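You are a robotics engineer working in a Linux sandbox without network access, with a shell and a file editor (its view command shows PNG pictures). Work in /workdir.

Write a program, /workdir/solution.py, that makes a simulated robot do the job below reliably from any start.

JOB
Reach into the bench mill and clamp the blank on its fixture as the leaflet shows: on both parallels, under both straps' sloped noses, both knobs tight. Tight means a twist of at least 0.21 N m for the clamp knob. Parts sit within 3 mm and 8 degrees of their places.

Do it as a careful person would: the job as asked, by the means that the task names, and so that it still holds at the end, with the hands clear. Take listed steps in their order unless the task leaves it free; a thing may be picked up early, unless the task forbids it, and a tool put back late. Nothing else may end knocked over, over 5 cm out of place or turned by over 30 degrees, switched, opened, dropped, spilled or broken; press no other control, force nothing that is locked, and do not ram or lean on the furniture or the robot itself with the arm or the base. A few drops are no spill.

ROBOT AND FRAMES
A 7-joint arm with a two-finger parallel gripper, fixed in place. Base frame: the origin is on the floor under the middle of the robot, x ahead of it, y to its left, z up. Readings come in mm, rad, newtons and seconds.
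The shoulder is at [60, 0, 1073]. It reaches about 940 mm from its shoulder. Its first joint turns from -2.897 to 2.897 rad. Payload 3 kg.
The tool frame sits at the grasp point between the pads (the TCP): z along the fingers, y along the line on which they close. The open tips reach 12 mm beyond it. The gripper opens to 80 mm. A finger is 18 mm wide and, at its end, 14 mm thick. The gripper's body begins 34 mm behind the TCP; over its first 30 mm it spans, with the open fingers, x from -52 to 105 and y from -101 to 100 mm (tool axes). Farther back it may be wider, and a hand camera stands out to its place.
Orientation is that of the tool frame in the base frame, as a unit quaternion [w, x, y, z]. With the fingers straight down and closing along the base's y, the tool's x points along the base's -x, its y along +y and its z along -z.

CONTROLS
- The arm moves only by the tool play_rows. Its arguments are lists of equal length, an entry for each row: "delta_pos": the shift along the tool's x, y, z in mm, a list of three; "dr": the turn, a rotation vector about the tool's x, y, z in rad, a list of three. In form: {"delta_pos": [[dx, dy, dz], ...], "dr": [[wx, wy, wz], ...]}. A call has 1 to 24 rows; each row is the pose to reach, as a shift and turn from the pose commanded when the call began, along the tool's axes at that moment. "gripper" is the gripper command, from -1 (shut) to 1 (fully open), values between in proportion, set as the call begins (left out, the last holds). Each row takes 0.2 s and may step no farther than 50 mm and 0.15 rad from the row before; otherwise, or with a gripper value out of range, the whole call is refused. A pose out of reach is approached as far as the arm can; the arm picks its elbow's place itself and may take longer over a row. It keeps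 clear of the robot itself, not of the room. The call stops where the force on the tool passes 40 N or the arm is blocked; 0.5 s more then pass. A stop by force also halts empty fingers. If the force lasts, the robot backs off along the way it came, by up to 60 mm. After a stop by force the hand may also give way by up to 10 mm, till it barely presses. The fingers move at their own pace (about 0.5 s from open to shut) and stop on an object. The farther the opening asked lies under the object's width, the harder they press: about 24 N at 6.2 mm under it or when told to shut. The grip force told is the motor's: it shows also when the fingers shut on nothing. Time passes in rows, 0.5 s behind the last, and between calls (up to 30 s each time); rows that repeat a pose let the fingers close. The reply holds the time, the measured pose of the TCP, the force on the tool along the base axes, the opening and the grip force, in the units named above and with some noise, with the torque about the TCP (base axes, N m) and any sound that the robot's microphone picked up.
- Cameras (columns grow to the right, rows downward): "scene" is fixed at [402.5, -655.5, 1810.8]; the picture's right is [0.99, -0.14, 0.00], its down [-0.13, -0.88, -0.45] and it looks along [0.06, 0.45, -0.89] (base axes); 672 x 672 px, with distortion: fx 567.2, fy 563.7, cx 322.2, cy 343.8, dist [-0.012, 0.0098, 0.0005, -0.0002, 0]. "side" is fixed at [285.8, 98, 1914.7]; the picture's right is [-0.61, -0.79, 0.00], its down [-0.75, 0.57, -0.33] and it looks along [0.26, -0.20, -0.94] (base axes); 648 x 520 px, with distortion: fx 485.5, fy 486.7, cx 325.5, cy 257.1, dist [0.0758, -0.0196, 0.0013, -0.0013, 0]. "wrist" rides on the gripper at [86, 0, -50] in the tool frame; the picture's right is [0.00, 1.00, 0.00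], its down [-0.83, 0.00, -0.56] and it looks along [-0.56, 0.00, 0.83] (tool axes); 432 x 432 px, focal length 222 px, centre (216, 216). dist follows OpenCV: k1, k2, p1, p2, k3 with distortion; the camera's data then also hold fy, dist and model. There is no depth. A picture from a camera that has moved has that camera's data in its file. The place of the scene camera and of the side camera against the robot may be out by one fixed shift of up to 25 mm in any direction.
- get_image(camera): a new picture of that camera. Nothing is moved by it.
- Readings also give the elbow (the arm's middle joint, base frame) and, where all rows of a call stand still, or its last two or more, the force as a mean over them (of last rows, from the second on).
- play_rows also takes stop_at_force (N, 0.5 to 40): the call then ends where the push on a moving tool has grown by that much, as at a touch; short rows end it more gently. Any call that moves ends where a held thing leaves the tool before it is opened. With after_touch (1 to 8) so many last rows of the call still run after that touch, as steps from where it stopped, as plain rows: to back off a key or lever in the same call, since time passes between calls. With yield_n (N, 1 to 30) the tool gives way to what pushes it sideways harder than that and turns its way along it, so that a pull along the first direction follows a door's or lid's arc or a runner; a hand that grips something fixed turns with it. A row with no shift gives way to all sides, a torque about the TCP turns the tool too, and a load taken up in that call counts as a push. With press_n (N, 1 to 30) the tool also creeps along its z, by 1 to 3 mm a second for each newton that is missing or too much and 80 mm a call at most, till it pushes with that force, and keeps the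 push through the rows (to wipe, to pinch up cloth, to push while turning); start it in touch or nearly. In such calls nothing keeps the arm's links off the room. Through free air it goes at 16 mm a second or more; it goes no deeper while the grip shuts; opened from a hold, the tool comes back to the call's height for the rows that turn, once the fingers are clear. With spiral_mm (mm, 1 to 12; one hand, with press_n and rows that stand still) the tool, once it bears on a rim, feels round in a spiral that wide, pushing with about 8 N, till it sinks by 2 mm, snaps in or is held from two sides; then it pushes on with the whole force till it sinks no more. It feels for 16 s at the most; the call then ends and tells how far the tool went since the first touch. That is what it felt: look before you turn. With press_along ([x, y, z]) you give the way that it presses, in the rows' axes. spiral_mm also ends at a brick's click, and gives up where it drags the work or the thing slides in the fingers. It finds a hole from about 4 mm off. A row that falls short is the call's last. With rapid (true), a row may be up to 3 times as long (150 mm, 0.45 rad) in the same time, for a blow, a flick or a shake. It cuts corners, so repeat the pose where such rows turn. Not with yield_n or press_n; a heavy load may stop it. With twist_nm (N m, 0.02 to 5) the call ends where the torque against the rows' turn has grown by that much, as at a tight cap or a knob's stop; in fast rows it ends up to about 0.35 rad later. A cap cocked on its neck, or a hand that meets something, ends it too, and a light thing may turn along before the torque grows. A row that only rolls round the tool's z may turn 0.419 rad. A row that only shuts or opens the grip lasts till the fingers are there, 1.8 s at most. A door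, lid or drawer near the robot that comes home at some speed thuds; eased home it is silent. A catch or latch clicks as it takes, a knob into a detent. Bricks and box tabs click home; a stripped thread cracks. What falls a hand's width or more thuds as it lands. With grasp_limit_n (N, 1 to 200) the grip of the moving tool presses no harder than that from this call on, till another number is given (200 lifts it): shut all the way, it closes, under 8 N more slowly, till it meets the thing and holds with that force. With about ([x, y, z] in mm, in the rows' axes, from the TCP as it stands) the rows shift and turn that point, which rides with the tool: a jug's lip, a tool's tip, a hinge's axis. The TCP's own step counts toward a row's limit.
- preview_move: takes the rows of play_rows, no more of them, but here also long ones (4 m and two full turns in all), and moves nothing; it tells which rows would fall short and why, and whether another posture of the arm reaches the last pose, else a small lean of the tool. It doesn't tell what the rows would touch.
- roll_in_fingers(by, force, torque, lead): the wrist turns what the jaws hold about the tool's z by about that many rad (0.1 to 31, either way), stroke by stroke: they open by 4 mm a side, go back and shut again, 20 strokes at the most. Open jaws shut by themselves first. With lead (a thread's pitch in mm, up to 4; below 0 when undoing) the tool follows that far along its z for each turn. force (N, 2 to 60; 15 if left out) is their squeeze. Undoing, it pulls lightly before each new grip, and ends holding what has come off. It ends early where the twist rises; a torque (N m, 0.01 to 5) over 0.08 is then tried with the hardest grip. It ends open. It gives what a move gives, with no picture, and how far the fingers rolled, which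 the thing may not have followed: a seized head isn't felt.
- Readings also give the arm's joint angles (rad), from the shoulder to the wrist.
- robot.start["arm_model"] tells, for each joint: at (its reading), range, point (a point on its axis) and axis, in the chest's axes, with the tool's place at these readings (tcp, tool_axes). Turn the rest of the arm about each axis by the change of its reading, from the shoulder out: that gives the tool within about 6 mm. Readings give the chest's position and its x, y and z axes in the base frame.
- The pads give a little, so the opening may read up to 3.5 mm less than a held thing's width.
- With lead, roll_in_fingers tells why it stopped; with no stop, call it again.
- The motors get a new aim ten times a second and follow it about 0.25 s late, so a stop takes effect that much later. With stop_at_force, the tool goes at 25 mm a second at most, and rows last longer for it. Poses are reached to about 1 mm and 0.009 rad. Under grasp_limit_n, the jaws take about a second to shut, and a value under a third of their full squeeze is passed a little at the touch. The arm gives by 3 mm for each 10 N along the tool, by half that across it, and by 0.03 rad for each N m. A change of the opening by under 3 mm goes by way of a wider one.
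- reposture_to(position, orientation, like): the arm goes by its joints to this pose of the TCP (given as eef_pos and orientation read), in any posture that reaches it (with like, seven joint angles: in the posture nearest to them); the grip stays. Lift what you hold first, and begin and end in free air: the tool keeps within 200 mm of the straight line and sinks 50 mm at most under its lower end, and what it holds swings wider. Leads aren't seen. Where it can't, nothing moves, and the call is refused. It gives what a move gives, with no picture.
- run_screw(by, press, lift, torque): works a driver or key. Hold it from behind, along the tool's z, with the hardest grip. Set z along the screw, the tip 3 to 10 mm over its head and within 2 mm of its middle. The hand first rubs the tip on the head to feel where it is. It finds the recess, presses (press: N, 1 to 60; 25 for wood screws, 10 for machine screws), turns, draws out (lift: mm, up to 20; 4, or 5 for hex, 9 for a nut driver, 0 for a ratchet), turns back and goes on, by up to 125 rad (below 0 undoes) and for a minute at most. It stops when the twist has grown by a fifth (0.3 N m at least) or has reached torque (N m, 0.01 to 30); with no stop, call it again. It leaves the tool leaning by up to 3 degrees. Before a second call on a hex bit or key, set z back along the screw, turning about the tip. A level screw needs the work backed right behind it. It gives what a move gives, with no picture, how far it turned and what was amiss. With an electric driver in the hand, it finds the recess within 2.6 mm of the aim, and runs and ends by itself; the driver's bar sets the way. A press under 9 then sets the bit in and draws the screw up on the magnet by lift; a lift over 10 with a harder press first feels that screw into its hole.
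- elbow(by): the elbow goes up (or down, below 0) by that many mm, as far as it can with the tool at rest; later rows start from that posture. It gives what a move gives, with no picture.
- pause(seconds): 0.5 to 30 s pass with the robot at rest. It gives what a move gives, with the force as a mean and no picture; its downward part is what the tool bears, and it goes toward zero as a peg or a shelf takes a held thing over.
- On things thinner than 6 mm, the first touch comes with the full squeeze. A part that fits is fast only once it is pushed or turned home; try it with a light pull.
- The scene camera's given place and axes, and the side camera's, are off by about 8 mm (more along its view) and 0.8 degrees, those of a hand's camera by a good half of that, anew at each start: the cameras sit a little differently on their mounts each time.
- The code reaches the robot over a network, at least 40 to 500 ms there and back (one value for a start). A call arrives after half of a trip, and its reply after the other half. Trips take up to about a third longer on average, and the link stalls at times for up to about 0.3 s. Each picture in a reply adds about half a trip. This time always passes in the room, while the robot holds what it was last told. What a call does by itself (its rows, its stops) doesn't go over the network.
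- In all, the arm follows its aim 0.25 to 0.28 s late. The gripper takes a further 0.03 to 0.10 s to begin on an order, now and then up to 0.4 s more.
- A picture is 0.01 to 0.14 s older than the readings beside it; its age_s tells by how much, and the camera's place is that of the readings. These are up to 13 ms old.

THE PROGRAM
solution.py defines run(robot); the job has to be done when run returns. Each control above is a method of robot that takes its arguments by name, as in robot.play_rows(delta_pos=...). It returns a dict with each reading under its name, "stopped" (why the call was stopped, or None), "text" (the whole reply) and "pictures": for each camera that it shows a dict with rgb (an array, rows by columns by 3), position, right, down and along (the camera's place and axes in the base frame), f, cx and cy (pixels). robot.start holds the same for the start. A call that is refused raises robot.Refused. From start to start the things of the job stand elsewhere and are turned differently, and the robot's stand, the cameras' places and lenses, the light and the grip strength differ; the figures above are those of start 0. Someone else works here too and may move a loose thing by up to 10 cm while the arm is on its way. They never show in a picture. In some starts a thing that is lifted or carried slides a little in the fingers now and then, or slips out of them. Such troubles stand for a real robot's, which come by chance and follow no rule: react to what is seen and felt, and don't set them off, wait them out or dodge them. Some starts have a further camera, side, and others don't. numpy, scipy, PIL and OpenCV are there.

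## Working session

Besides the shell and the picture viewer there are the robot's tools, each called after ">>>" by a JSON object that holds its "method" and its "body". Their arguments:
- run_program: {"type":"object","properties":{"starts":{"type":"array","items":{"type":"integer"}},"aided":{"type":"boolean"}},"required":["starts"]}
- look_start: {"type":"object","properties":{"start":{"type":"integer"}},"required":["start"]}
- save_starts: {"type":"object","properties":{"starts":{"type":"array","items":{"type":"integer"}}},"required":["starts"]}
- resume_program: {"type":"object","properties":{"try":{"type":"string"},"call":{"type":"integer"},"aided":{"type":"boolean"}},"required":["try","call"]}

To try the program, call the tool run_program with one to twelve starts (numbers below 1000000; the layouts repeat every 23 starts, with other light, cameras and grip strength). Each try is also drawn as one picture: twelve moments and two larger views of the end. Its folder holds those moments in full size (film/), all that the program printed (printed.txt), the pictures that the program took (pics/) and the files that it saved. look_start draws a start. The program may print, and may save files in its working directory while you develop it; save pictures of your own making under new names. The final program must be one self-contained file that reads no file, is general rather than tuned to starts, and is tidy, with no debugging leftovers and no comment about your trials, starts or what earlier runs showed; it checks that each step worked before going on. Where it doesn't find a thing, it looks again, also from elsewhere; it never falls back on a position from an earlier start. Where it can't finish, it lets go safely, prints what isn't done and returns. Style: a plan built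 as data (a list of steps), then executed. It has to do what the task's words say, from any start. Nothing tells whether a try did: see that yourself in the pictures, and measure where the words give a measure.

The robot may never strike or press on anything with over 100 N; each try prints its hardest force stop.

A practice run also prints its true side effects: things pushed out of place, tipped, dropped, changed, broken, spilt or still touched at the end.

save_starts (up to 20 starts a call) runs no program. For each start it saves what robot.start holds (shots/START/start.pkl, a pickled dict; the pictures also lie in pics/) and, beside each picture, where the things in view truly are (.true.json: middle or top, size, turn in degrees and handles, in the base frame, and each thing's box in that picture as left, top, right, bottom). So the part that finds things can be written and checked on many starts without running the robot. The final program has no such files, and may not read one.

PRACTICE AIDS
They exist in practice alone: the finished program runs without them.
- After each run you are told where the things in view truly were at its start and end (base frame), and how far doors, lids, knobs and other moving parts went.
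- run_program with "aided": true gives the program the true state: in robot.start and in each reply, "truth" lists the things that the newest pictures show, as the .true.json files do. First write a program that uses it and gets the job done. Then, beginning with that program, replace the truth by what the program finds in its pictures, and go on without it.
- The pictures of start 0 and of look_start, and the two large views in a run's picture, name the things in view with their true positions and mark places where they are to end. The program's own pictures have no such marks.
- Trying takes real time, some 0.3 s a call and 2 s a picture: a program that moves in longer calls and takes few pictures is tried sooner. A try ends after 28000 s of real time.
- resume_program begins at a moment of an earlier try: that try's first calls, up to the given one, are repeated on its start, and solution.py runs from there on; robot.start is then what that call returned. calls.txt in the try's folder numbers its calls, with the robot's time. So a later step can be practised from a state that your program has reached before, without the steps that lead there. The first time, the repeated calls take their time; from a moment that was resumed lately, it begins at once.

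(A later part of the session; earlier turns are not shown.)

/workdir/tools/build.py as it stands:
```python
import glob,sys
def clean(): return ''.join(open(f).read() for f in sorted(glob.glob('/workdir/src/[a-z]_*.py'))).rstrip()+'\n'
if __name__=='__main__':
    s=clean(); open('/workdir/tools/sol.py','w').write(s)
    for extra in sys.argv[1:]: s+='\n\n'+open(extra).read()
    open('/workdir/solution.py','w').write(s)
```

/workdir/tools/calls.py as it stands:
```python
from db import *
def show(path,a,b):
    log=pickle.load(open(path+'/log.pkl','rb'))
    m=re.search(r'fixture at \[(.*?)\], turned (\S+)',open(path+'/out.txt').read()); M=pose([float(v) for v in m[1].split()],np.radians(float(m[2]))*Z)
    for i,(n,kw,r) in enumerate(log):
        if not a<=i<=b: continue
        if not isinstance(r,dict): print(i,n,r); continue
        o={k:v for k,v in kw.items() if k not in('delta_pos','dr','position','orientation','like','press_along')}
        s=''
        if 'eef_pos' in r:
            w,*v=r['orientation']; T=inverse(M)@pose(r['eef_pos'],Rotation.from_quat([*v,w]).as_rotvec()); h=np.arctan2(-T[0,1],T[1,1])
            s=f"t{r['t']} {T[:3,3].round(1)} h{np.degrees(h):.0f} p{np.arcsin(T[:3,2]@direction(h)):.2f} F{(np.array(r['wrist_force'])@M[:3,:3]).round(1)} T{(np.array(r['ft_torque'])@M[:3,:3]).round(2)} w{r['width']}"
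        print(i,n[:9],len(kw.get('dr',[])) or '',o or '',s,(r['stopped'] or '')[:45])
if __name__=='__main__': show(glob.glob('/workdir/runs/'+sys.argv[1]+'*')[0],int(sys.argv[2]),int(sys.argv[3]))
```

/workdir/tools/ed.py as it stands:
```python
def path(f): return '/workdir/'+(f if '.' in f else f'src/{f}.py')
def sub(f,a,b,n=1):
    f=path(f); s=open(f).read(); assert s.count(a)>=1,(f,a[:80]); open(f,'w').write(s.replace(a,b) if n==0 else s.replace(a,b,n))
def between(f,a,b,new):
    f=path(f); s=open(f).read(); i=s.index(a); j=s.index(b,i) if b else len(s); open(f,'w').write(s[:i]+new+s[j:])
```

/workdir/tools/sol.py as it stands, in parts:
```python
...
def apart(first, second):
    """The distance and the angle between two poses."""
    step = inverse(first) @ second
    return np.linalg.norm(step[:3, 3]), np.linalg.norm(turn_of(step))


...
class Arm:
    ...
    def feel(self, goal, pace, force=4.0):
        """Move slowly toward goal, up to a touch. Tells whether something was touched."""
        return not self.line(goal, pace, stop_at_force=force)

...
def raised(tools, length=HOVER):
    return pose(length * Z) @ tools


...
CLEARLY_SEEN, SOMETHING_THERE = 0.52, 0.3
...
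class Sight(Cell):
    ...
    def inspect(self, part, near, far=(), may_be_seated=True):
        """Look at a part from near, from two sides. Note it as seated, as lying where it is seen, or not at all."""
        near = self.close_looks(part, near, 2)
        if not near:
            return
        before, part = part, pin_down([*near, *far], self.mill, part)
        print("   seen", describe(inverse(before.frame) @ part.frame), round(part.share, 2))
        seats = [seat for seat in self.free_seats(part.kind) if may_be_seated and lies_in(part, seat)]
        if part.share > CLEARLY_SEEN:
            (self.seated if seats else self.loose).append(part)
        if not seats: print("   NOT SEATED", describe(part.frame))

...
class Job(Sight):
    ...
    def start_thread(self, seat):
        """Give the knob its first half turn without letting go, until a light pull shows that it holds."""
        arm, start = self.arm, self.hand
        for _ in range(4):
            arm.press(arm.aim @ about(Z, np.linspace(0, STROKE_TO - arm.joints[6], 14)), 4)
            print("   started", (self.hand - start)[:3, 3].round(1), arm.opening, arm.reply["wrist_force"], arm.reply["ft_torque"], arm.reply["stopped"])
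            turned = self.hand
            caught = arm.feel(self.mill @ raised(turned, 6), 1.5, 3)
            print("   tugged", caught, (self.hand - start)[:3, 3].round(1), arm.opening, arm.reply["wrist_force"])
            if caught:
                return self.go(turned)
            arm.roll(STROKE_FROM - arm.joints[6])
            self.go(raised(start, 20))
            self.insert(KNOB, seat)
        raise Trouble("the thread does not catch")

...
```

```bash
cd /workdir; cat src/f_plan.py; python3 tools/calls.py 030_start109 80 92 | cut -c1-200
```

```text
# ------------------------------------------------------------------------------------- choosing moves

PAD = lattice(np.linspace(-7.5, 7.5, 6), [0], np.linspace(-6.5, 10.5, 7))
SHUT_TIPS = lattice((-9, 9), (-14, 14), [12])
HOVER = 70.0
HAND_MARGIN, ARM_MARGIN = 2.0, 8.0
LETTING_GO = 3.0
WIDE = 55.0
SEATS = {PARALLEL: [pose((x, 0, 5), QUARTER * Z) for x in (POCKET_X, -POCKET_X)],
         BLANK: [pose((0, 0, 28), QUARTER * Z)],
         STRAP: [pose((0, side * STUD_Y, 46), -side * QUARTER * Z) for side in (1, -1)],
         KNOB: [pose((0, side * STUD_Y, 65)) for side in (1, -1)]}
OPEN_BENCH = lattice(range(-160, 81, 40), [side * y for y in range(280, 501, 40) for side in (1, -1)], [BENCH])


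@dataclass
class Grasps:
    """Ways to hold a part or press on it: the tool's poses in the part's frame, and what goes with each."""
    holds: np.ndarray
    widths: np.ndarray
    openings: np.ndarray
    pads: np.ndarray
    costs: np.ndarray

    def __len__(self):
        return len(self.costs)

    def __getitem__(self, which):
        return Grasps(*(column[which] for column in vars(self).values()))

    def by_cost(self):
        return self[np.argsort(self.costs, kind="stable")[:np.isfinite(self.costs).sum()]]


@dataclass
class Move:
    """The next thing to do with a part: "seat" it, or "carry" or "drag" it to a handier place."""
    way: str
    part: Part
    grasp: Grasps
    goal: np.ndarray
    cost: float
    away: Callable
    slack: float = 0.0

    @property
    def tool(self):
        return self.part.frame @ self.grasp.holds


def on_stud(part, seat):
    """Whether a part is a knob that sits on this seat's stud, tight or not."""
    offset = part.centre - seat[:3, 3]
    return part.kind is KNOB and part.upright and np.hypot(*offset[:2]) < 4 and -3 < offset[2] < 12


def length_heading(kind, frames):
    """The heading of a part's length; for a knob on its side, of its axis."""
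    level = abs(frames[..., 2:3, 2]) > 0.9 if kind is KNOB else abs(frames[..., 2:3, 0]) < 0.7
    lengthwise = np.where(level, frames[..., :2, 0], frames[..., :2, 2])
    return np.arctan2(lengthwise[..., 1], lengthwise[..., 0])


def heading_of(tools):
    """The hand's heading, counted so that the last joint's stop lies where the count wraps."""
    return (np.arctan2(-tools[..., 0, 1], tools[..., 1, 1]) + 2.3) % (2 * np.pi)


def grasps_on(part, pitches=np.arange(-9, 7) * 0.125, offsets=(0, 3, 6, 10, 16, 24, 31), rises=(-9, -6, -4, -2, 0, 2, 5)):
    """The ways to close the pads on two sides of a part, the plainest first."""
    kind, axes = part.kind, part.frame[:3, :3].T
    across = np.vstack([axes, -axes])
    if kind is KNOB:
        level = unit(np.cross(axes[2], Z + 0.01 * X))
        across = Rotation.from_rotvec(np.outer(np.arange(24) * np.pi / 12, axes[2])).apply(level)
        offsets = [offset for offset in offsets if offset < (7 if part.upright else 11)]
    if kind is STRAP and part.upright:
        across = across[[1, 4]]
    across = across[abs(across[:, 2]) < 0.6]
    ahead = unit(np.cross(across, Z))
    sides = pose(np.tile(part.centre, (len(across), 1)))
    sides[:, :3, :3] = np.stack([ahead, across, np.cross(ahead, across)], 2)
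    spans = apply_each(inverse(sides) @ part.frame, kind.corners)
    side, pitch, offset, rise = lattice(range(len(sides)), pitches, np.union1d(offsets, np.negative(offsets)), rises).T
    side = side.astype(int)
    holds = inverse(part.frame) @ sides[side] @ hand_pose(np.c_[offset, 0 * rise, spans[side, :, 2].max(1) + rise], 0, pitch)
    widths = np.ptp(spans[..., 1], axis=1).round()[side]
    sunk = (widths / 2 - 1.5)[:, None, None] * holds[:, None, :3, 1]
    pads = np.min([(distance(apply_each(holds, PAD) + way * sunk, kind.solids[:1]) < 0).mean(1) for way in (1, -1)], 0)
    costs = 10 * abs(pitch) + 10 * abs(across[side, 2]) + 0.25 * abs(offset) + 22 * (0.8 - pads).clip(0) + 5.0 * (widths > WIDE)
    usable = np.flatnonzero((widths < 77) & (pads > 0.18))
    usable = usable[gaps(holds[usable], HAND_BODY, kind.solids[:1], 3) > 2]
    both = np.r_[usable, usable[widths[usable] < 70]]
    narrow = np.arange(len(both)) >= len(usable)
    openings = np.minimum(widths[both] + np.where(narrow, 5, 14), 80)
    return Grasps(holds[both], widths[both], openings, pads[both], costs[both] + 2.0 * narrow).by_cost()


def setting_down(kind, grasps):
    """For each grasp the best way to put the part on a level: a cost, the quarter turns that it will
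    still lack to be upright, and its pose over the origin, along x, as it is let go."""
    pitch, roll = np.vstack([lattice(np.arange(-18, 13) * 0.0625, [0]), lattice([0], (-0.55, 0.55))]).T
    tools = hand_pose((0, 0, 0), 0, pitch, roll)[:, None]
    frames = tools @ inverse(grasps.holds)
    upward = frames[..., 2, :3]
    tilt = np.arccos(np.clip(abs(upward[..., 2]) if kind.colour == "steel" else upward[..., 2], -1, 1))
    lacking = np.where(tilt < kind.settles, 0, np.round(tilt / QUARTER))
    lean = np.maximum(abs(tilt - lacking * QUARTER), 0 if kind is KNOB else abs(upward[..., 0]))
    foot = lowest(frames, kind.corners)
    drop = (foot - lowest(tools, hand_points(0)) + 2).clip(0)
    costs = 100 * lacking + 20 * lean + 2 * drop + (3 * abs(pitch) + 30 * abs(roll))[:, None]
    costs[(lean > kind.settles) | (drop > 8)] = np.inf
    best = costs.argmin(0), np.arange(len(grasps))
    frames = frames[best]
    frames[:, :3, 3] = np.outer((drop - foot)[best] + frames[:, 2, 3], Z)
    return costs[best], lacking[best], about(Z, -length_heading(kind, frames)) @ frames


def presses_on(part):
    """The ways to set the shut fingertips on a lying part's top, the plainest first."""
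    length = length_heading(part.kind, part.frame)
    spots = apply(about(Z, length), lattice((0, 12, -12, 24, -24, 32, -32), (0, 16, -16), [part.top - part.centre[2]]))
    around = (part.centre + spots - 0.5 * Z)[:, None] + 5 * direction(length + np.arange(4) * QUARTER)
    spots = spots[(distance(apply(inverse(part.frame), around), part.kind.solids[:1]).max(1) < 0) | ~spots[:, :2].any(1)]
    heading, pitch, roll = lattice(np.arange(24) * np.pi / 12, np.arange(-6, 5) * 0.19, (0, 0.2, -0.2, 0.4, -0.4)).T
    tools = hand_pose((0, 0, 0), heading, pitch, roll)
    tips = apply_each(tools, SHUT_TIPS)
    bearing = np.exp(tips[..., 2:].min(1, keepdims=True) - tips[..., 2:])
    touch = (tips * bearing).sum(1) / bearing.sum(1)
    holds = np.concatenate([inverse(part.frame) @ pose(part.centre + spot - touch) @ tools for spot in spots])
    costs = 6 * abs(pitch) + 20 * abs(roll) + 4.0 * (pitch * roll != 0) + 12.0 * (abs(pitch) < 0.3)
    costs = np.add.outer(0.15 * np.linalg.norm(spots[:, :2], axis=1), costs * (3 if part.kind is KNOB else 1)).ravel()
    return Grasps(holds, *np.zeros((3, len(costs))), costs).by_cost()


def backed_off(tools, length=HOVER):
    """The tool's poses drawn back, halfway between straight up and against the fingers' direction."""
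    return pose(length * unit(Z - tools[..., :3, 2])) @ tools


def raised(tools, length=HOVER):
    return pose(length * Z) @ tools


def along_wall(tools, length=HOVER):
    """The tool's poses drawn up and toward the mill's front, and a little away from its side."""
    return pose(length * unit(Z - X + 0.25 * Y * np.sign(tools[..., 1:2, 3]))) @ tools


def way_out(part):
    """How the hand comes to a part and leaves with it: among the fixture's pins, straight up."""
    return raised if (abs(part.centre[:2]) < (50, 100)).all() else backed_off


class Planner:
    """Finds moves, in the mill's frame, that the arm can make without touching anything."""

    def __init__(self, chain, mill):
        self.chain, self.mill = chain, mill
        self.leaflet = ROOM_FOR_LEAFLET

    @property
    def furniture(self):
        return MILL_BODY + FIXTURE_BODY + [BACK_OF_BENCH, self.leaflet]

    def arm_room(self, tools):
        """The gap between the arm and the furniture, or less where a joint is near its limit or the wrist is twisted."""
        if not len(tools):
            return np.empty(0)
        postures, room = self.chain.solve(self.mill @ tools)
        room = np.minimum(200 * (room - JOINT_ROOM), 20 * (2 - abs(postures[:, 4])).clip(0))
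        return np.minimum(arm_gaps(self.chain, self.mill, postures, self.furniture + [BENCH_TOP]), ARM_MARGIN + room)

    def tightness(self, tools, openings, others, away=backed_off, slack=0.0):
        """A cost for coming to and leaving each pose with little room; infinite where it can't be done."""
        hand, arm = np.full((2, len(tools)), 60.0)
        openings = np.broadcast_to(openings, len(tools))
        for length in (0, HOVER, 25):
            for opening in np.unique(openings):
                some = (openings == opening) & (hand >= HAND_MARGIN) & (arm >= ARM_MARGIN)
                poses, points = away(tools[some], length), hand_points(opening)
                above_bench = lowest(poses, points) - BENCH
                room = np.minimum(gaps(poses, points, self.furniture + others, 6) + slack, 3 * (above_bench + slack) - 3.5)
                hand[some] = np.minimum(hand[some], room)
            some = (hand >= HAND_MARGIN) & (arm >= ARM_MARGIN) & (length != 25)
            arm[some] = np.minimum(arm[some], self.arm_room(away(tools[some], length)) + 4 * slack)
        return np.where((hand >= HAND_MARGIN) & (arm >= ARM_MARGIN), (6 - hand).clip(0) + 0.2 * (25 - arm).clip(0), np.inf)

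    def possible(self, grasps, part, others, enough):
        """The best of the grasps that can be taken on the part where it lies, with their tightness."""
        costs = np.full(len(grasps), np.inf)
        for start in range(0, len(grasps), 200):
            some = grasps[start:start + 200]
            costs[start:start + 200] = some.costs + self.tightness(part.frame @ some.holds, some.openings, others, way_out(part))
            if (costs < some.costs[-1] + 4).sum() >= enough:
                break
        return replace(grasps, costs=costs).by_cost()[:enough]

    def costs_at(self, frames, grasps, others, away=backed_off, slack=0.0):
        """A table of what each grasp costs with the part at each pose."""
        tools = (frames[:, None] @ grasps.holds).reshape(-1, 4, 4)
        costs = self.tightness(tools, np.tile(grasps.openings, len(frames)), others, away, slack)
        return costs.reshape(len(frames), len(grasps)) + grasps.costs

    def seating(self, part, grasps, seats, others):
        """For each grasp the cost of seating the part with it, and the part's pose in the handiest seat."""
        frames = np.array([seat @ twin for seat in seats for twin in part.kind.twins])
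        turns = heading_of(frames[:, None] @ grasps.holds) - heading_of(part.frame @ grasps.holds)
        letting_go = replace(grasps, openings=np.minimum(grasps.widths + 2 * LETTING_GO, 80))
        costs = self.costs_at(frames, letting_go, others, raised) + abs(turns)
        costs += np.repeat(3.0 * np.arange(len(seats)), len(part.kind.twins))[:, None]
        return costs.min(0), frames[costs.argmin(0)]

    def seat_moves(self, part, seats, others):
        """Take the part where it lies and put it in one of the seats."""
        if not part.upright:
            return []
        grasps = grasps_on(part, [0], [0]) if part.kind is KNOB else grasps_on(part, np.arange(-6, 7) * 0.125, (0, 5, 10, 16))
        grasps = self.possible(grasps[(grasps.pads > 0.3) & (grasps.widths < WIDE)], part, others, 4 if part.kind is KNOB else 40)
        costs, goals = self.seating(part, grasps, [seat for seat in seats if on_stud(part, seat)] or seats, others)
        return [Move("seat", part, grasps[index], goals[index], costs[index], way_out(part))
                for index in np.argsort(costs)[:3] if np.isfinite(costs[index])]

    def next_grasps(self, kind, rest, seats):
        """A few grasps that take a part on from a way of lying: to one of the seats, or else toward upright."""
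        part = Part(kind, shifted(rest, -lowest(rest, kind.corners) * Z))
        if part.upright:
            grasps = grasps_on(part, [0] if kind is KNOB else np.arange(-2, 3) * 0.25, [0], [0])
            grasps = grasps[(grasps.widths < WIDE) & (grasps.openings > grasps.widths + 9)][::4 if kind is KNOB else 1]
            further = np.where(np.isfinite(self.seating(part, grasps, seats, [])[0]), 0, 50)
        else:
            grasps = grasps_on(part)
            grasps = grasps[lowest(part.frame @ grasps.holds, hand_points(0)) > 2]
            further = setting_down(kind, grasps)[0]
        grasps = replace(grasps, costs=grasps.costs + further).by_cost()[:6]
        return replace(grasps, costs=grasps.costs - grasps.costs[:1])

    def free(self, kind, frames, others, margin):
        """Whether the part would lie on the bench with this margin all round, at each pose."""
        on_bench = distance(apply_each(frames, kind.corners) * (1, 1, 0) + (BENCH - 15) * Z, [BENCH_TOP]).max(1) < -min(margin, 12)
        return on_bench & (gaps(frames, kind.points, self.furniture + others, margin + 1) >= margin)

    def carry_moves(self, part, seats, others):
        """Take the part any way it can be taken, and set it down more upright or in a handier place."""
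        kind, grasps = part.kind, grasps_on(part)
        grasps = replace(grasps, costs=grasps.costs + setting_down(kind, grasps)[0]).by_cost()
        grasps = self.possible(grasps, part, others, 12)
        if not len(grasps):
            return []
        _, lacking, poses = setting_down(kind, grasps)
        rest = kind.rests[0] if lacking[0] == 0 else kind.rests[-1] if lacking[0] == 2 else kind.rests[1]
        if kind is STRAP and lacking[0] == 1 and poses[0, 2, 1] < 0:
            rest = kind.rests[2]
        following = self.next_grasps(kind, rest, seats)
        spots = OPEN_BENCH[np.argsort(np.linalg.norm(OPEN_BENCH - part.centre, axis=1))]
        for some in np.array_split(spots, 6):
            places = (pose(some)[:, None] @ about(Z, np.arange(12) * np.pi / 6)).reshape(-1, 4, 4)
            places = places[self.free(kind, places @ rest, others, 25)]
            costs = 0.02 * np.linalg.norm(places[:, :3, 3] - part.centre, axis=1) + 0.03 * (-100 - places[:, 0, 3]).clip(0)
            costs += 2 * self.costs_at(places @ rest, following, others).min(1, initial=np.inf)
            best = np.argsort(costs)[:min(np.isfinite(costs).sum(), 40)]
            putting = replace(grasps, holds=poses @ grasps.holds)
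            table = self.costs_at(places[best], putting, others) + costs[best, None]
            table += abs(heading_of(places[best, None] @ putting.holds) - heading_of(part.frame @ grasps.holds))
            if np.isfinite(table).any():
                return [Move("carry", part, grasps[index], places[best[table[:, index].argmin()]] @ poses[index], table[:, index].min(), way_out(part))
                        for index in np.argsort(table.min(0))[:3] if np.isfinite(table[:, index]).any()]
        return []

    def leaning_press(self, part, others, opening):
        """The roomiest way that a random search finds to set one corner of a finger on a part's top."""
        top, tips = part.top, lattice((-9, 9), (-14 - opening / 2, 14 + opening / 2), [12])

        def tools_at(touches):
            corners = tips @ touches[:, :3, :3].transpose(0, 2, 1)
            bearing = corners[np.arange(len(corners)), corners[..., 2].argmin(1)]
            return pose((top - touches[:, 2, 3:]) * Z - bearing) @ touches

        def room(touches):
            tools, under = tools_at(touches), touches[:, :3, 3] * (1, 1, 0) + (top - 5) * Z
            found = gaps(tools, hand_points(opening), self.furniture + others + [BENCH_TOP], 4)
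            found = np.minimum(found, -0.5 - distance(apply(inverse(part.frame), under), part.kind.solids[:1]))
            near = found > -3
            found[near] = np.minimum(found[near], self.arm_room(tools[near]) / 4)
            return np.where(near, found, found - 40)

        random = np.random.default_rng(0)
        spots = apply(part.frame, random.uniform(-0.9, 0.9, (30000, 3)) * part.kind.half)
        touches = pose(spots, Rotation.random(len(spots), random).as_rotvec())
        best = evolve(touches[touches[:, 2, 2] < -0.2], room, np.geomspace(5, 0.4, 14), 1500, random)[:1]
        return Grasps(inverse(part.frame) @ tools_at(best), np.zeros(1), np.full(1, opening), np.zeros(1), np.zeros(1)), room(best)[0]

    def far_drag_moves(self, part, seats, others):
        """Draw out a part that lies where no plain pose of the hand gets at it."""
        presses = sorted((self.leaning_press(part, others, opening) for opening in (0, 80)), key=lambda press: -press[1])
        return [move for press, room in presses if room > -1.5 for move in
                self.drags(part, press, seats, others, raised if part.in_mill else along_wall, max(HAND_MARGIN + 0.3 - room, 0))]

    def drag_moves(self, part, seats, others):
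        return self.drags(part, self.possible(presses_on(part), part, others, 30), seats, others, way_out(part))

    def drags(self, part, presses, seats, others, away, slack=0.0):
        """Slide the part along, under the fingertips, to where it can be taken or toward there."""
        ways, lengths = direction(length_heading(part.kind, part.frame) + np.arange(24) * np.pi / 12), np.arange(1, 15) * 20.0
        ways = np.vstack([ways, -X, Y, -Y])
        lie, start_gap = direction(length_heading(part.kind, part.frame)), gaps(part.frame, part.kind.points, self.furniture + others, 8)[0]
        tipping = np.linalg.norm(np.cross(ways, lie), axis=1) ** 2 * (10 if part.kind is PARALLEL and part.upright else 0)
        trial = self.next_grasps(part.kind, part.frame, seats)
        costs, moves = np.tile(presses.costs, (len(ways), 1)) + tipping[:, None], []
        for length in lengths:
            goals = pose(length * ways) @ part.frame
            going = np.isfinite(costs).any(1) & self.free(part.kind, goals, others, min(start_gap - 1, 7))
            going &= self.free(part.kind, pose(-10 * ways) @ goals, others, min(start_gap - 1, 7))
            costs[~going] = np.inf
            if not going.any() or (moves and min(move.cost for move in moves) < 40 + 0.06 * length + presses.costs[0]):
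                break
            costs[going] = np.maximum(costs[going], self.costs_at(goals[going], presses, others, away, slack) + tipping[going, None])
            going = np.flatnonzero(np.isfinite(costs).any(1))
            after = self.costs_at(goals[going], trial, others).min(1, initial=np.inf)
            remote = np.linalg.norm(abs(goals[going, :2, 3] + 110 * X[:2]) - (0, 350), axis=1)
            after += 0.15 * (-130 - goals[going, 0, 3]).clip(0)
            for way, rest in zip(going, np.minimum(after, 30 + 0.3 * remote)):
                moves.append(Move("drag", part, presses[costs[way].argmin()], goals[way], 40 + 0.06 * length + costs[way].min() + rest, away, slack))
        return sorted(moves, key=lambda move: move.cost)[:6]

    def moves(self, wanted, seats, parts):
        """The moves that bring one of the wanted parts nearer to a seat, the most promising first."""
        for find in (self.seat_moves, self.carry_moves, self.drag_moves, self.far_drag_moves):
            found = [find(part, seats, [other.solid() for other in parts if other is not part]) for part in wanted]
            yield from sorted(itertools.chain(*found), key=lambda move: move.cost)
80 play_rows 10  t145.3 [-193.2  218.8  -12. ] h-171 p-0.25 F[ 0.4  1.  -0.3] T[-0.    0.03  0.  ] w25.9 
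81 reposture   t146.3 [-192.3  219.4  -12.8] h-171 p-0.25 F[0.  0.  0.5] T[0.01 0.02 0.  ] w25.9 
82 get_image  {'camera': 'wrist'}  
83 play_rows 3  t148.6 [-188.7  218.7  -47.5] h-169 p-0.25 F[-0.3 -1.   0.7] T[-0.01  0.01 -0.02] w25.9 
84 play_rows 10 {'stop_at_force': 4.0} t151.3 [-184.1  219.6  -81.9] h-169 p-0.25 F[ 0.4 -0.1 -0.1] T[-0.02  0.01 -0.01] w25.9 
85 play_rows 3 {'gripper': -1.0} t152.7 [-184.2  219.7  -81.9] h-169 p-0.25 F[-0.6 -0.4 -0.2] T[ 0.01 -0.01  0.04] w11.8 
86 play_rows 7  t154.8 [-194.4  217.9  -12.7] h-169 p-0.25 F[-0.4 -0.4 -1.8] T[0.02 0.04 0.  ] w11.8 
87 play_rows 7  t157.0 [-150.5  308.1   59.8] h172 p-0.00 F[ 0.   0.  -1.5] T[ 0.03  0.03 -0.04] w11.8 
88 reposture   t158.1 [-150.2  308.    60.4] h172 p-0.00 F[ 0.2 -1.3 -1.1] T[ 0.01  0.08 -0.01] w11.8 
89 play_rows 9  t160.3 [-138.1  308.1  -19. ] h129 p-0.20 F[-0.9  1.1 -1.6] T[-0.13 -0.07 -0.01] w0.1 stopped in row 8: the held thing left the too
90 play_rows 3 {'gripper': -0.35} t161.8 [-137.4  307.8  -18.1] h129 p-0.20 F[-0.3 -0.6 -0.5] T[-0.01  0.02 -0.02] w26.1 
91 play_rows 2  t162.9 [-137.5  307.7    2.2] h129 p-0.20 F[0. 0. 0.] T[-0.02  0.01  0.  ] w26.1 
92 get_image  {'camera': 'wrist'}  
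```

```bash
cd /workdir; cat src/e_fallen.py
```

```text
# ------------------------------------------------------------------------- parts that lie any way at all

def changes(picture, before, level):
    """For each pixel from 0 to 1 whether it differs from an earlier picture taken from the same place."""
    pixels = lattice((60, 370), (60, 260)).astype(np.float32)
    warp = cv2.getPerspectiveTransform(before.project(picture.on_level(pixels, level)).astype(np.float32), pixels)
    now, then = (np.log(cv2.GaussianBlur(rgb, (0, 0), 0.8) + 20) for rgb in
                 (picture.rgb, cv2.warpPerspective(before.rgb, warp, picture.size, borderMode=cv2.BORDER_REPLICATE)))
    then += np.median((now - then)[::4, ::4], axis=(0, 1))
    beyond = np.maximum(now - cv2.dilate(then, np.ones((3, 3))), cv2.erode(then, np.ones((3, 3))) - now)
    return np.clip((beyond.max(2) - 0.03) / 0.1, 0, 1)


def agreement(clues, mill, spots, solids):
    """How far the pictures agree (-1 to 1) that a thing fills each spot. A clue is a picture and its evidence."""
    total, count = np.zeros((2, len(spots)))
    for picture, evidence in clues:
        pixels = picture.project(apply(mill, spots))
        seen = np.flatnonzero(picture.holds(pixels))
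        seen = seen[~hidden(apply(inverse(mill), picture.eye()), spots[seen], solids)]
        seen = seen[~picture.behind_fingers(apply(mill, spots[seen]))]
        value = sample(evidence, pixels[seen])
        total[seen] += value
        count[seen] += abs(value)
    return np.where(distance(spots, solids) > -1, total / (count + 1), -1)


def evolve(frames, score, spreads, count, random):
    """Improve poses by jolting the best of them at random, by one spread (mm) after the other."""
    for spread in spreads:
        best = frames[np.argsort(-score(frames))[:count // 12]]
        jolts = random.normal(size=(2, count, 3)) * random.uniform(0, spread, (2, count, 1))
        frames = np.concatenate([best, best[random.integers(len(best), size=count)] @ pose(jolts[0], jolts[1] / (10, 25, 25))])
    return frames[np.argsort(-score(frames))]


def sharpen(pictures, kind, frames, widest, count, gates):
    """The pose near these at which the part's edges fit the pictures best. Gates say which pixels count."""
    random = np.random.default_rng(0)
    for spread in range(widest, 0, -1):
        def score(poses):
            return sum(edge_support(picture, kind, poses, max(0.8, spread / 2), gate) for picture, gate in zip(pictures, gates))

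        frames = evolve(frames, score, [spread], count, random)
    return fit_part(pictures, kind, frames[0], frames[0], ANY_WAY, FINE_STAGES)[0]


LOOK_ALIKES = {PARALLEL: [(PARALLEL_ABOVE_POCKET, pose())], BLANK: [], KNOB: [(KNOB, pose(11 * Z, np.pi * X))],
               STRAP: [(STRAP, about(axis, np.pi)) for axis in (X, Y, Z)]}


def pin_down(pictures, mill, part):
    """The part as near pictures show it: in about its known pose, or turned over with much the same outline."""
    kind, results = part.kind, []
    start = mill @ part.frame @ about(X, np.pi * (kind.colour == "steel" and part.frame[2, 2] < 0))
    for (shape, flip), widest in itertools.product([(kind, pose()), *LOOK_ALIKES[kind]], (2, 5)):
        frame = sharpen(pictures, shape, (start @ flip)[None], widest, 300, [1] * len(pictures))
        support = np.mean([edge_support(picture, shape, frame[None]) for picture in pictures])
        masks = [stencil(picture, kind, frame) for picture in pictures]
        fill = np.mean([((2 * picture.likeness[kind.colour] - 1) * mask).sum() / max(abs(mask).sum(), 1)
                        for picture, mask in zip(pictures, masks)])
        score = support + fill * (kind is KNOB) - 0.04 * turn_of(flip).any()
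        results.append((score, Part(kind, inverse(mill) @ frame, support, pinned=True)))
    print("   alikes", [round(float(result[0]), 2) for result in results])
    return max(results, key=lambda result: result[0])[1]


def find_fallen(clues, mill, kind, region, solids):
    """The part in any pose within a region (its two far corners), and the pictures that show it best."""
    axes = [np.arange(low, high, 7.0) for low, high in zip(*region)]
    spots = lattice(*axes)
    filling = agreement(clues, mill, spots, solids).clip(0) ** 2
    filling = gaussian_filter(filling.reshape([len(axis) for axis in axes]), 1.3, mode="constant").ravel()
    if filling.max() < 0.02:
        return None, []
    corner = spots[filling.argmax()] - 75
    spots = corner + 3 * lattice(*[range(51)] * 3)
    filling = agreement(clues, mill, spots, solids)
    inner = lattice(*(np.linspace(-half, half, int(half / 5) + 2) * (1 - 2 / half) for half in kind.half))
    inner = inner[distance(inner, kind.solids[:1]) < 0]
    shell = kind.points[::2] + 6 * unit(kind.points[::2] / kind.half ** 2)

    def score(frames):
        inside, outside = (filling.reshape(51, 51, 51)[tuple(((apply_each(frames, points) - corner) / 3 + 0.5).astype(int).clip(0, 50).T)]
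                           for points in (inner, shell))
        return inside.mean(0) - 0.4 * outside.clip(0).mean(0)

    random = np.random.default_rng(0)
    weights = filling.clip(0) ** 3
    frames = pose(random.choice(spots, 20000, p=weights / weights.sum()), Rotation.random(20000, random).as_rotvec())
    frames = evolve(frames, score, (6, 4), 9000, random)[:1500]
    points = apply(frames[0], inner)
    clues = sorted(clues, key=lambda clue: -agreement([clue], mill, points, solids).mean() / np.linalg.norm(apply(mill, points[0]) - clue[0].eye()) ** 0.5)[:5]
    pictures, gates = [picture for picture, _ in clues], [cv2.dilate((evidence >= 0).astype(np.float32), np.ones((5, 5))) for _, evidence in clues]
    return Part(kind, inverse(mill) @ sharpen(pictures, kind, mill @ frames, 5, 1200, gates)), pictures
```

```bash
cd /workdir; for f in $(grep -l "LOST" runs/0[12][0-9]_*/out.txt runs/030*/out.txt); do r=$(basename $(dirname $f)); awk -v r=$r '/^(seat|carry|drag) /{m=$1; if(p){print "      next:",$0 | "cut -c1-70"; close("cut -c1-70"); p=0}} /LOST/{printf "%s %s %s",r,m,$0; p=1} END{if(p)print "  (end)"}' $f; done | sed -E 's/ +/ /g' | cut -c1-150; ls runs | grep -c -E "^0(1[6-9]|2|30)"
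```

```text
013_start18 seat LOST parallel after 2.3 at [-80. 320. -9.] next: seat parallel [-80. 321. -88.] [-17. 0. 6.] 4 w 12.0 t
013_start21 seat LOST parallel after 7.1 at [ 18. 7. 200.] next: seat parallel [-78. 326. -88.] [-17. 0. 6.] 7 w 12.0 t
013_start21 seat LOST parallel after 2.1 at [-79. 325. -10.] next: carry parallel [-74. 318. -94.] [-80. 360. -94.] 119 w 24.
013_start21 carry LOST strap after 1.3 at [-150. -290. -69.] next: carry strap [-155. -289. -93.] [-120. -320. -93.] 24 w 6
013_start21 carry LOST strap after 1.3 at [-174. -283. -69.] next: carry strap [-178. -281. -93.] [-120. -320. -93.] 24 w 6
013_start21 carry LOST strap after 1.3 at [-177. -281. -67.] next: carry strap [-183. -279. -93.] [-120. -320. -93.] 24 w 6
013_start21 carry LOST strap after 1.3 at [-183. -279. -69.] next: carry strap [-189. -277. -93.] [-120. -320. -93.] 24 w 6
013_start21 seat LOST strap after 2.6 at [-204. -273. -12.] next: carry strap [-190. -237. -93.] [ -80. -360. -88.] 128 w 
013_start3 seat LOST parallel after 3.7 at [-151. 320. 200.] next: carry parallel [-60. 341. -94.] [-80. 320. -94.] 114 w 24.
013_start3 carry LOST parallel after 2.2 at [-64. 343. -12.] next: carry parallel [-99. 241. -94.] [-120. 320. -87.] 34 w 7
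016_start33 carry LOST parallel after 2.4 at [ -7. 295. -10.] next: carry parallel [-26. 283. -94.] [-80. 320. -94.] 120 w 24.
016_start33 carry LOST parallel after 2.0 at [-20. 299. -17.] next: carry parallel [-24. 289. -94.] [-80. 320. -94.] 118 w 24.
017_start54 seat LOST strap after 2.1 at [ 57. -427. -15.] next: carry strap [ -60. -418. -87.] [ -40. -400. -89.] 51 w 6
017_start62 seat LOST parallel after 2.9 at [-181. 133. -3.] next: seat parallel [-175. 134. -88.] [-17. 0. 5.] 24 w 76
017_start62 carry LOST parallel after 2.5 at [-174. 234. -11.] next: carry parallel [-167. 251. -94.] [-160. 320. -94.] 127
018_start47 seat LOST parallel after 5.5 at [-150. -282. 90.] next: carry parallel [ -62. -254. -94.] [-120. -360. -94.] 123
018_start47 seat LOST parallel after 2.2 at [ -39. -321. -9.] next: carry parallel [-113. -361. -94.] [ -80. -320. -87.] 45 
018_start49 seat LOST blank after 6.9 at [-100. 232. 108.] next: seat blank [-85. 295. -89.] [ 0. 0. 28.] 7 w 48.0 t 222.8
018_start49 seat LOST strap after 2.2 at [ -80. -323. -14.] next: carry strap [ -76. -378. -93.] [ -80. -400. -87.] 129 w 
018_start58 carry LOST strap after 1.9 at [-205. -191. -21.] next: carry strap [-184. -172. -93.] [ -80. -360. -93.] 43 w 2
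019_start58 seat LOST strap after 2.4 at [-121. -322. -13.] next: carry strap [-115. -324. -88.] [-120. -360. -89.] 52 w 6
020_start61 seat LOST knob after 2.1 at [-118. -280. -11.] next: drag knob [-165. -236. -84.] [-141. -354. -84.] 53 w 0.0
020_start63 seat LOST blank after 7.5 at [-103. 132. 160.] (end)
020_start65 seat LOST parallel after 2.1 at [-152. 431. -7.] next: seat parallel [-49. 288. -88.] [17. 0. 5.] 28 w 76.0 t 6
020_start65 seat LOST knob after 5.6 at [ -82. -403. 57.] next: carry knob [ -87. -363. -84.] [ -80. -360. -87.] 41 w 32
020_start68 seat LOST strap after 2.2 at [ 173. -371. -18.] next: seat strap [ 173. -371. -93.] [ 0. -62. 46.] 10 w 24.0 
020_start70 seat LOST parallel after 2.4 at [ -80. -404. -8.] next: carry parallel [ -87. -378. -94.] [ -80. -400. -94.] 117
020_start72 seat LOST parallel after 2.3 at [-130. 349. -8.] next: carry parallel [-118. 355. -94.] [-120. 360. -87.] 44 
020_start72 seat LOST parallel after 5.6 at [-106. 361. 60.] next: seat parallel [-107. 361. -88.] [17. 0. 5.] 5 w 12.0 t
020_start72 seat LOST parallel after 7.4 at [-88. 228. 132.] next: carry parallel [-115. 326. -94.] [-120. 360. -87.] 44 
021_start76 seat LOST parallel after 15.0 at [-22. -0. 65.] next: seat parallel [-18. 2. 8.] [17. 0. 5.] 7 w 12.0 t 18
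021_start76 seat LOST parallel after 2.4 at [-16. 0. 89.] next: seat parallel [-18. 3. 9.] [17. 0. 5.] 6 w 12.0 t 26
021_start78 seat LOST strap after 2.2 at [-172. 254. -15.] next: seat strap [-170. 253. -93.] [ 0. -62. 46.] 12 w 24.0 
021_start79 seat LOST parallel after 15.2 at [-107. 319. 60.] next: carry parallel [-104. 319. -88.] [-80. 320. -88.] 14 w 1
021_start79 seat LOST parallel after 4.7 at [-147. 323. 88.] next: carry parallel [-100. 358. -94.] [-80. 320. -87.] 44 w 7
021_start79 carry LOST parallel after 2.5 at [-92. 338. -14.] next: carry parallel [-83. 344. -94.] [-80. 320. -87.] 46 w 76.0
021_start79 carry LOST parallel after 2.3 at [-75. 367. -14.] next: carry parallel [-76. 364. -94.] [-80. 320. -87.] 43 w 76.0
021_start82 carry LOST parallel after 2.0 at [-41. 404. -9.] next: carry parallel [-63. 313. -94.] [-40. 360. -94.] 118 w 24.
021_start82 seat LOST parallel after 4.8 at [-105. 320. 90.] next: seat parallel [-76. 328. -88.] [-17. 0. 5.] 11 w 12.0 
021_start83 seat LOST blank after 2.1 at [-43. 325. -20.] next: seat blank [-44. 325. -89.] [ 0. 0. 28.] 2 w 48.0 t 274.6
021_start85 seat LOST parallel after 1.9 at [-181. 132. -12.] next: seat parallel [-169. 132. -88.] [-17. 0. 5.] 23 w 76
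021_start85 seat LOST parallel after 6.9 at [-47. 32. 64.] next: carry parallel [-113. 112. -42.] [-160. 320. -88.] 45 
021_start85 seat LOST knob after 1.9 at [ 42. -368. -16.] next: seat knob [ 41. -369. -87.] [ 0. 62. 65.] 7 w 32.0 t 588
027_start87 seat LOST parallel after 4.4 at [-105. 319. 89.] next: seat parallel [-136. 333. -88.] [17. 0. 5.] 6 w 12.0 t
027_start87 seat LOST parallel after 2.4 at [-118. 320. -8.] next: carry parallel [-130. 303. -94.] [-120. 360. -87.] 49 
027_start87 seat LOST knob after 2.1 at [ -41. -320. -7.] next: carry knob [ -1. -274. -87.] [ 80. -400. -83.] 132 w 3
027_start89 seat LOST blank after 2.2 at [-154. 411. -20.] next: seat blank [-154. 411. -89.] [ 0. 0. 28.] 2 w 48.0 t 27
027_start92 seat LOST parallel after 10.0 at [18. 2. 91.] next: carry parallel [-19. 70. 27.] [-120. 320. -88.] 38 w 7
029_start102 seat LOST parallel after 26.5 at [-17. -2. 34.] next: seat parallel [-17. -13. 7.] [-17. 0. 5.] 12 w 12.0 
029_start104 carry LOST parallel after 10.1 at [-125. 316. -25.] next: carry parallel [-54. 309. -94.] [-80. 320. -94.] 129 w 24.
029_start104 seat LOST blank after 2.3 at [-138. 376. -11.] next: seat blank [-129. 374. -89.] [ 0. 0. 28.] 3 w 48.0 t 38
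029_start104 seat LOST blank after 3.0 at [-134. 377. -12.] next: seat blank [-147. 345. -89.] [ 0. 0. 28.] 1 w 48.0 t 39
029_start99 seat LOST parallel after 2.1 at [-80. 319. -7.] next: seat parallel [-79. 319. -88.] [17. 0. 5.] 5 w 12.0 t 10
029_start99 seat LOST parallel after 5.4 at [-97. 320. 37.] next: seat parallel [-83. 320. -88.] [17. 0. 5.] 8 w 12.0 t 12
029_start99 seat LOST parallel after 5.9 at [-105. 324. 89.] next: seat parallel [-102. 315. -88.] [17. 0. 5.] 8 w 12.0 t
029_start99 carry LOST parallel after 6.1 at [-79. 320. -35.] next: seat parallel [-83. 323. -88.] [-17. 0. 5.] 6 w 12.0 t
030_start109 carry LOST parallel after 7.6 at [-138. 308. -19.] next: seat parallel [17. -0. 5.] [-17. 0. 5.] 8 w 12.0 t 51
030_start110 seat LOST strap after 2.2 at [ 7. -510. -14.] next: seat strap [ 161. -301. -93.] [ 0. 62. 46.] 22 w 24.0 t 3
81
```

```bash
cd /workdir; cat > /tmp/e.py <<'E'
from ed import *
sub('i_job','caught = arm.feel(self.mill @ raised(turned, 6), 1.5, 3)','caught = arm.feel(self.mill @ raised(turned, 7), 1.5, 9)')
sub('h_sight','''        if part.share > CLEARLY_SEEN:
''','''        known = any(other.kind is part.kind and apart(other.frame, part.frame)[0] < 8 for other in self.seated)
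        if part.share > CLEARLY_SEEN and not known:
''')
sub('f_plan','0.03 * (-100 - places[:, 0, 3]).clip(0)','0.04 * (-70 - places[:, 0, 3]).clip(0)')
E
PYTHONPATH=$PYTHONPATH:tools python3 /tmp/e.py; python3 tools/build.py tools/logwrap.py
```

```text
(no output)
```

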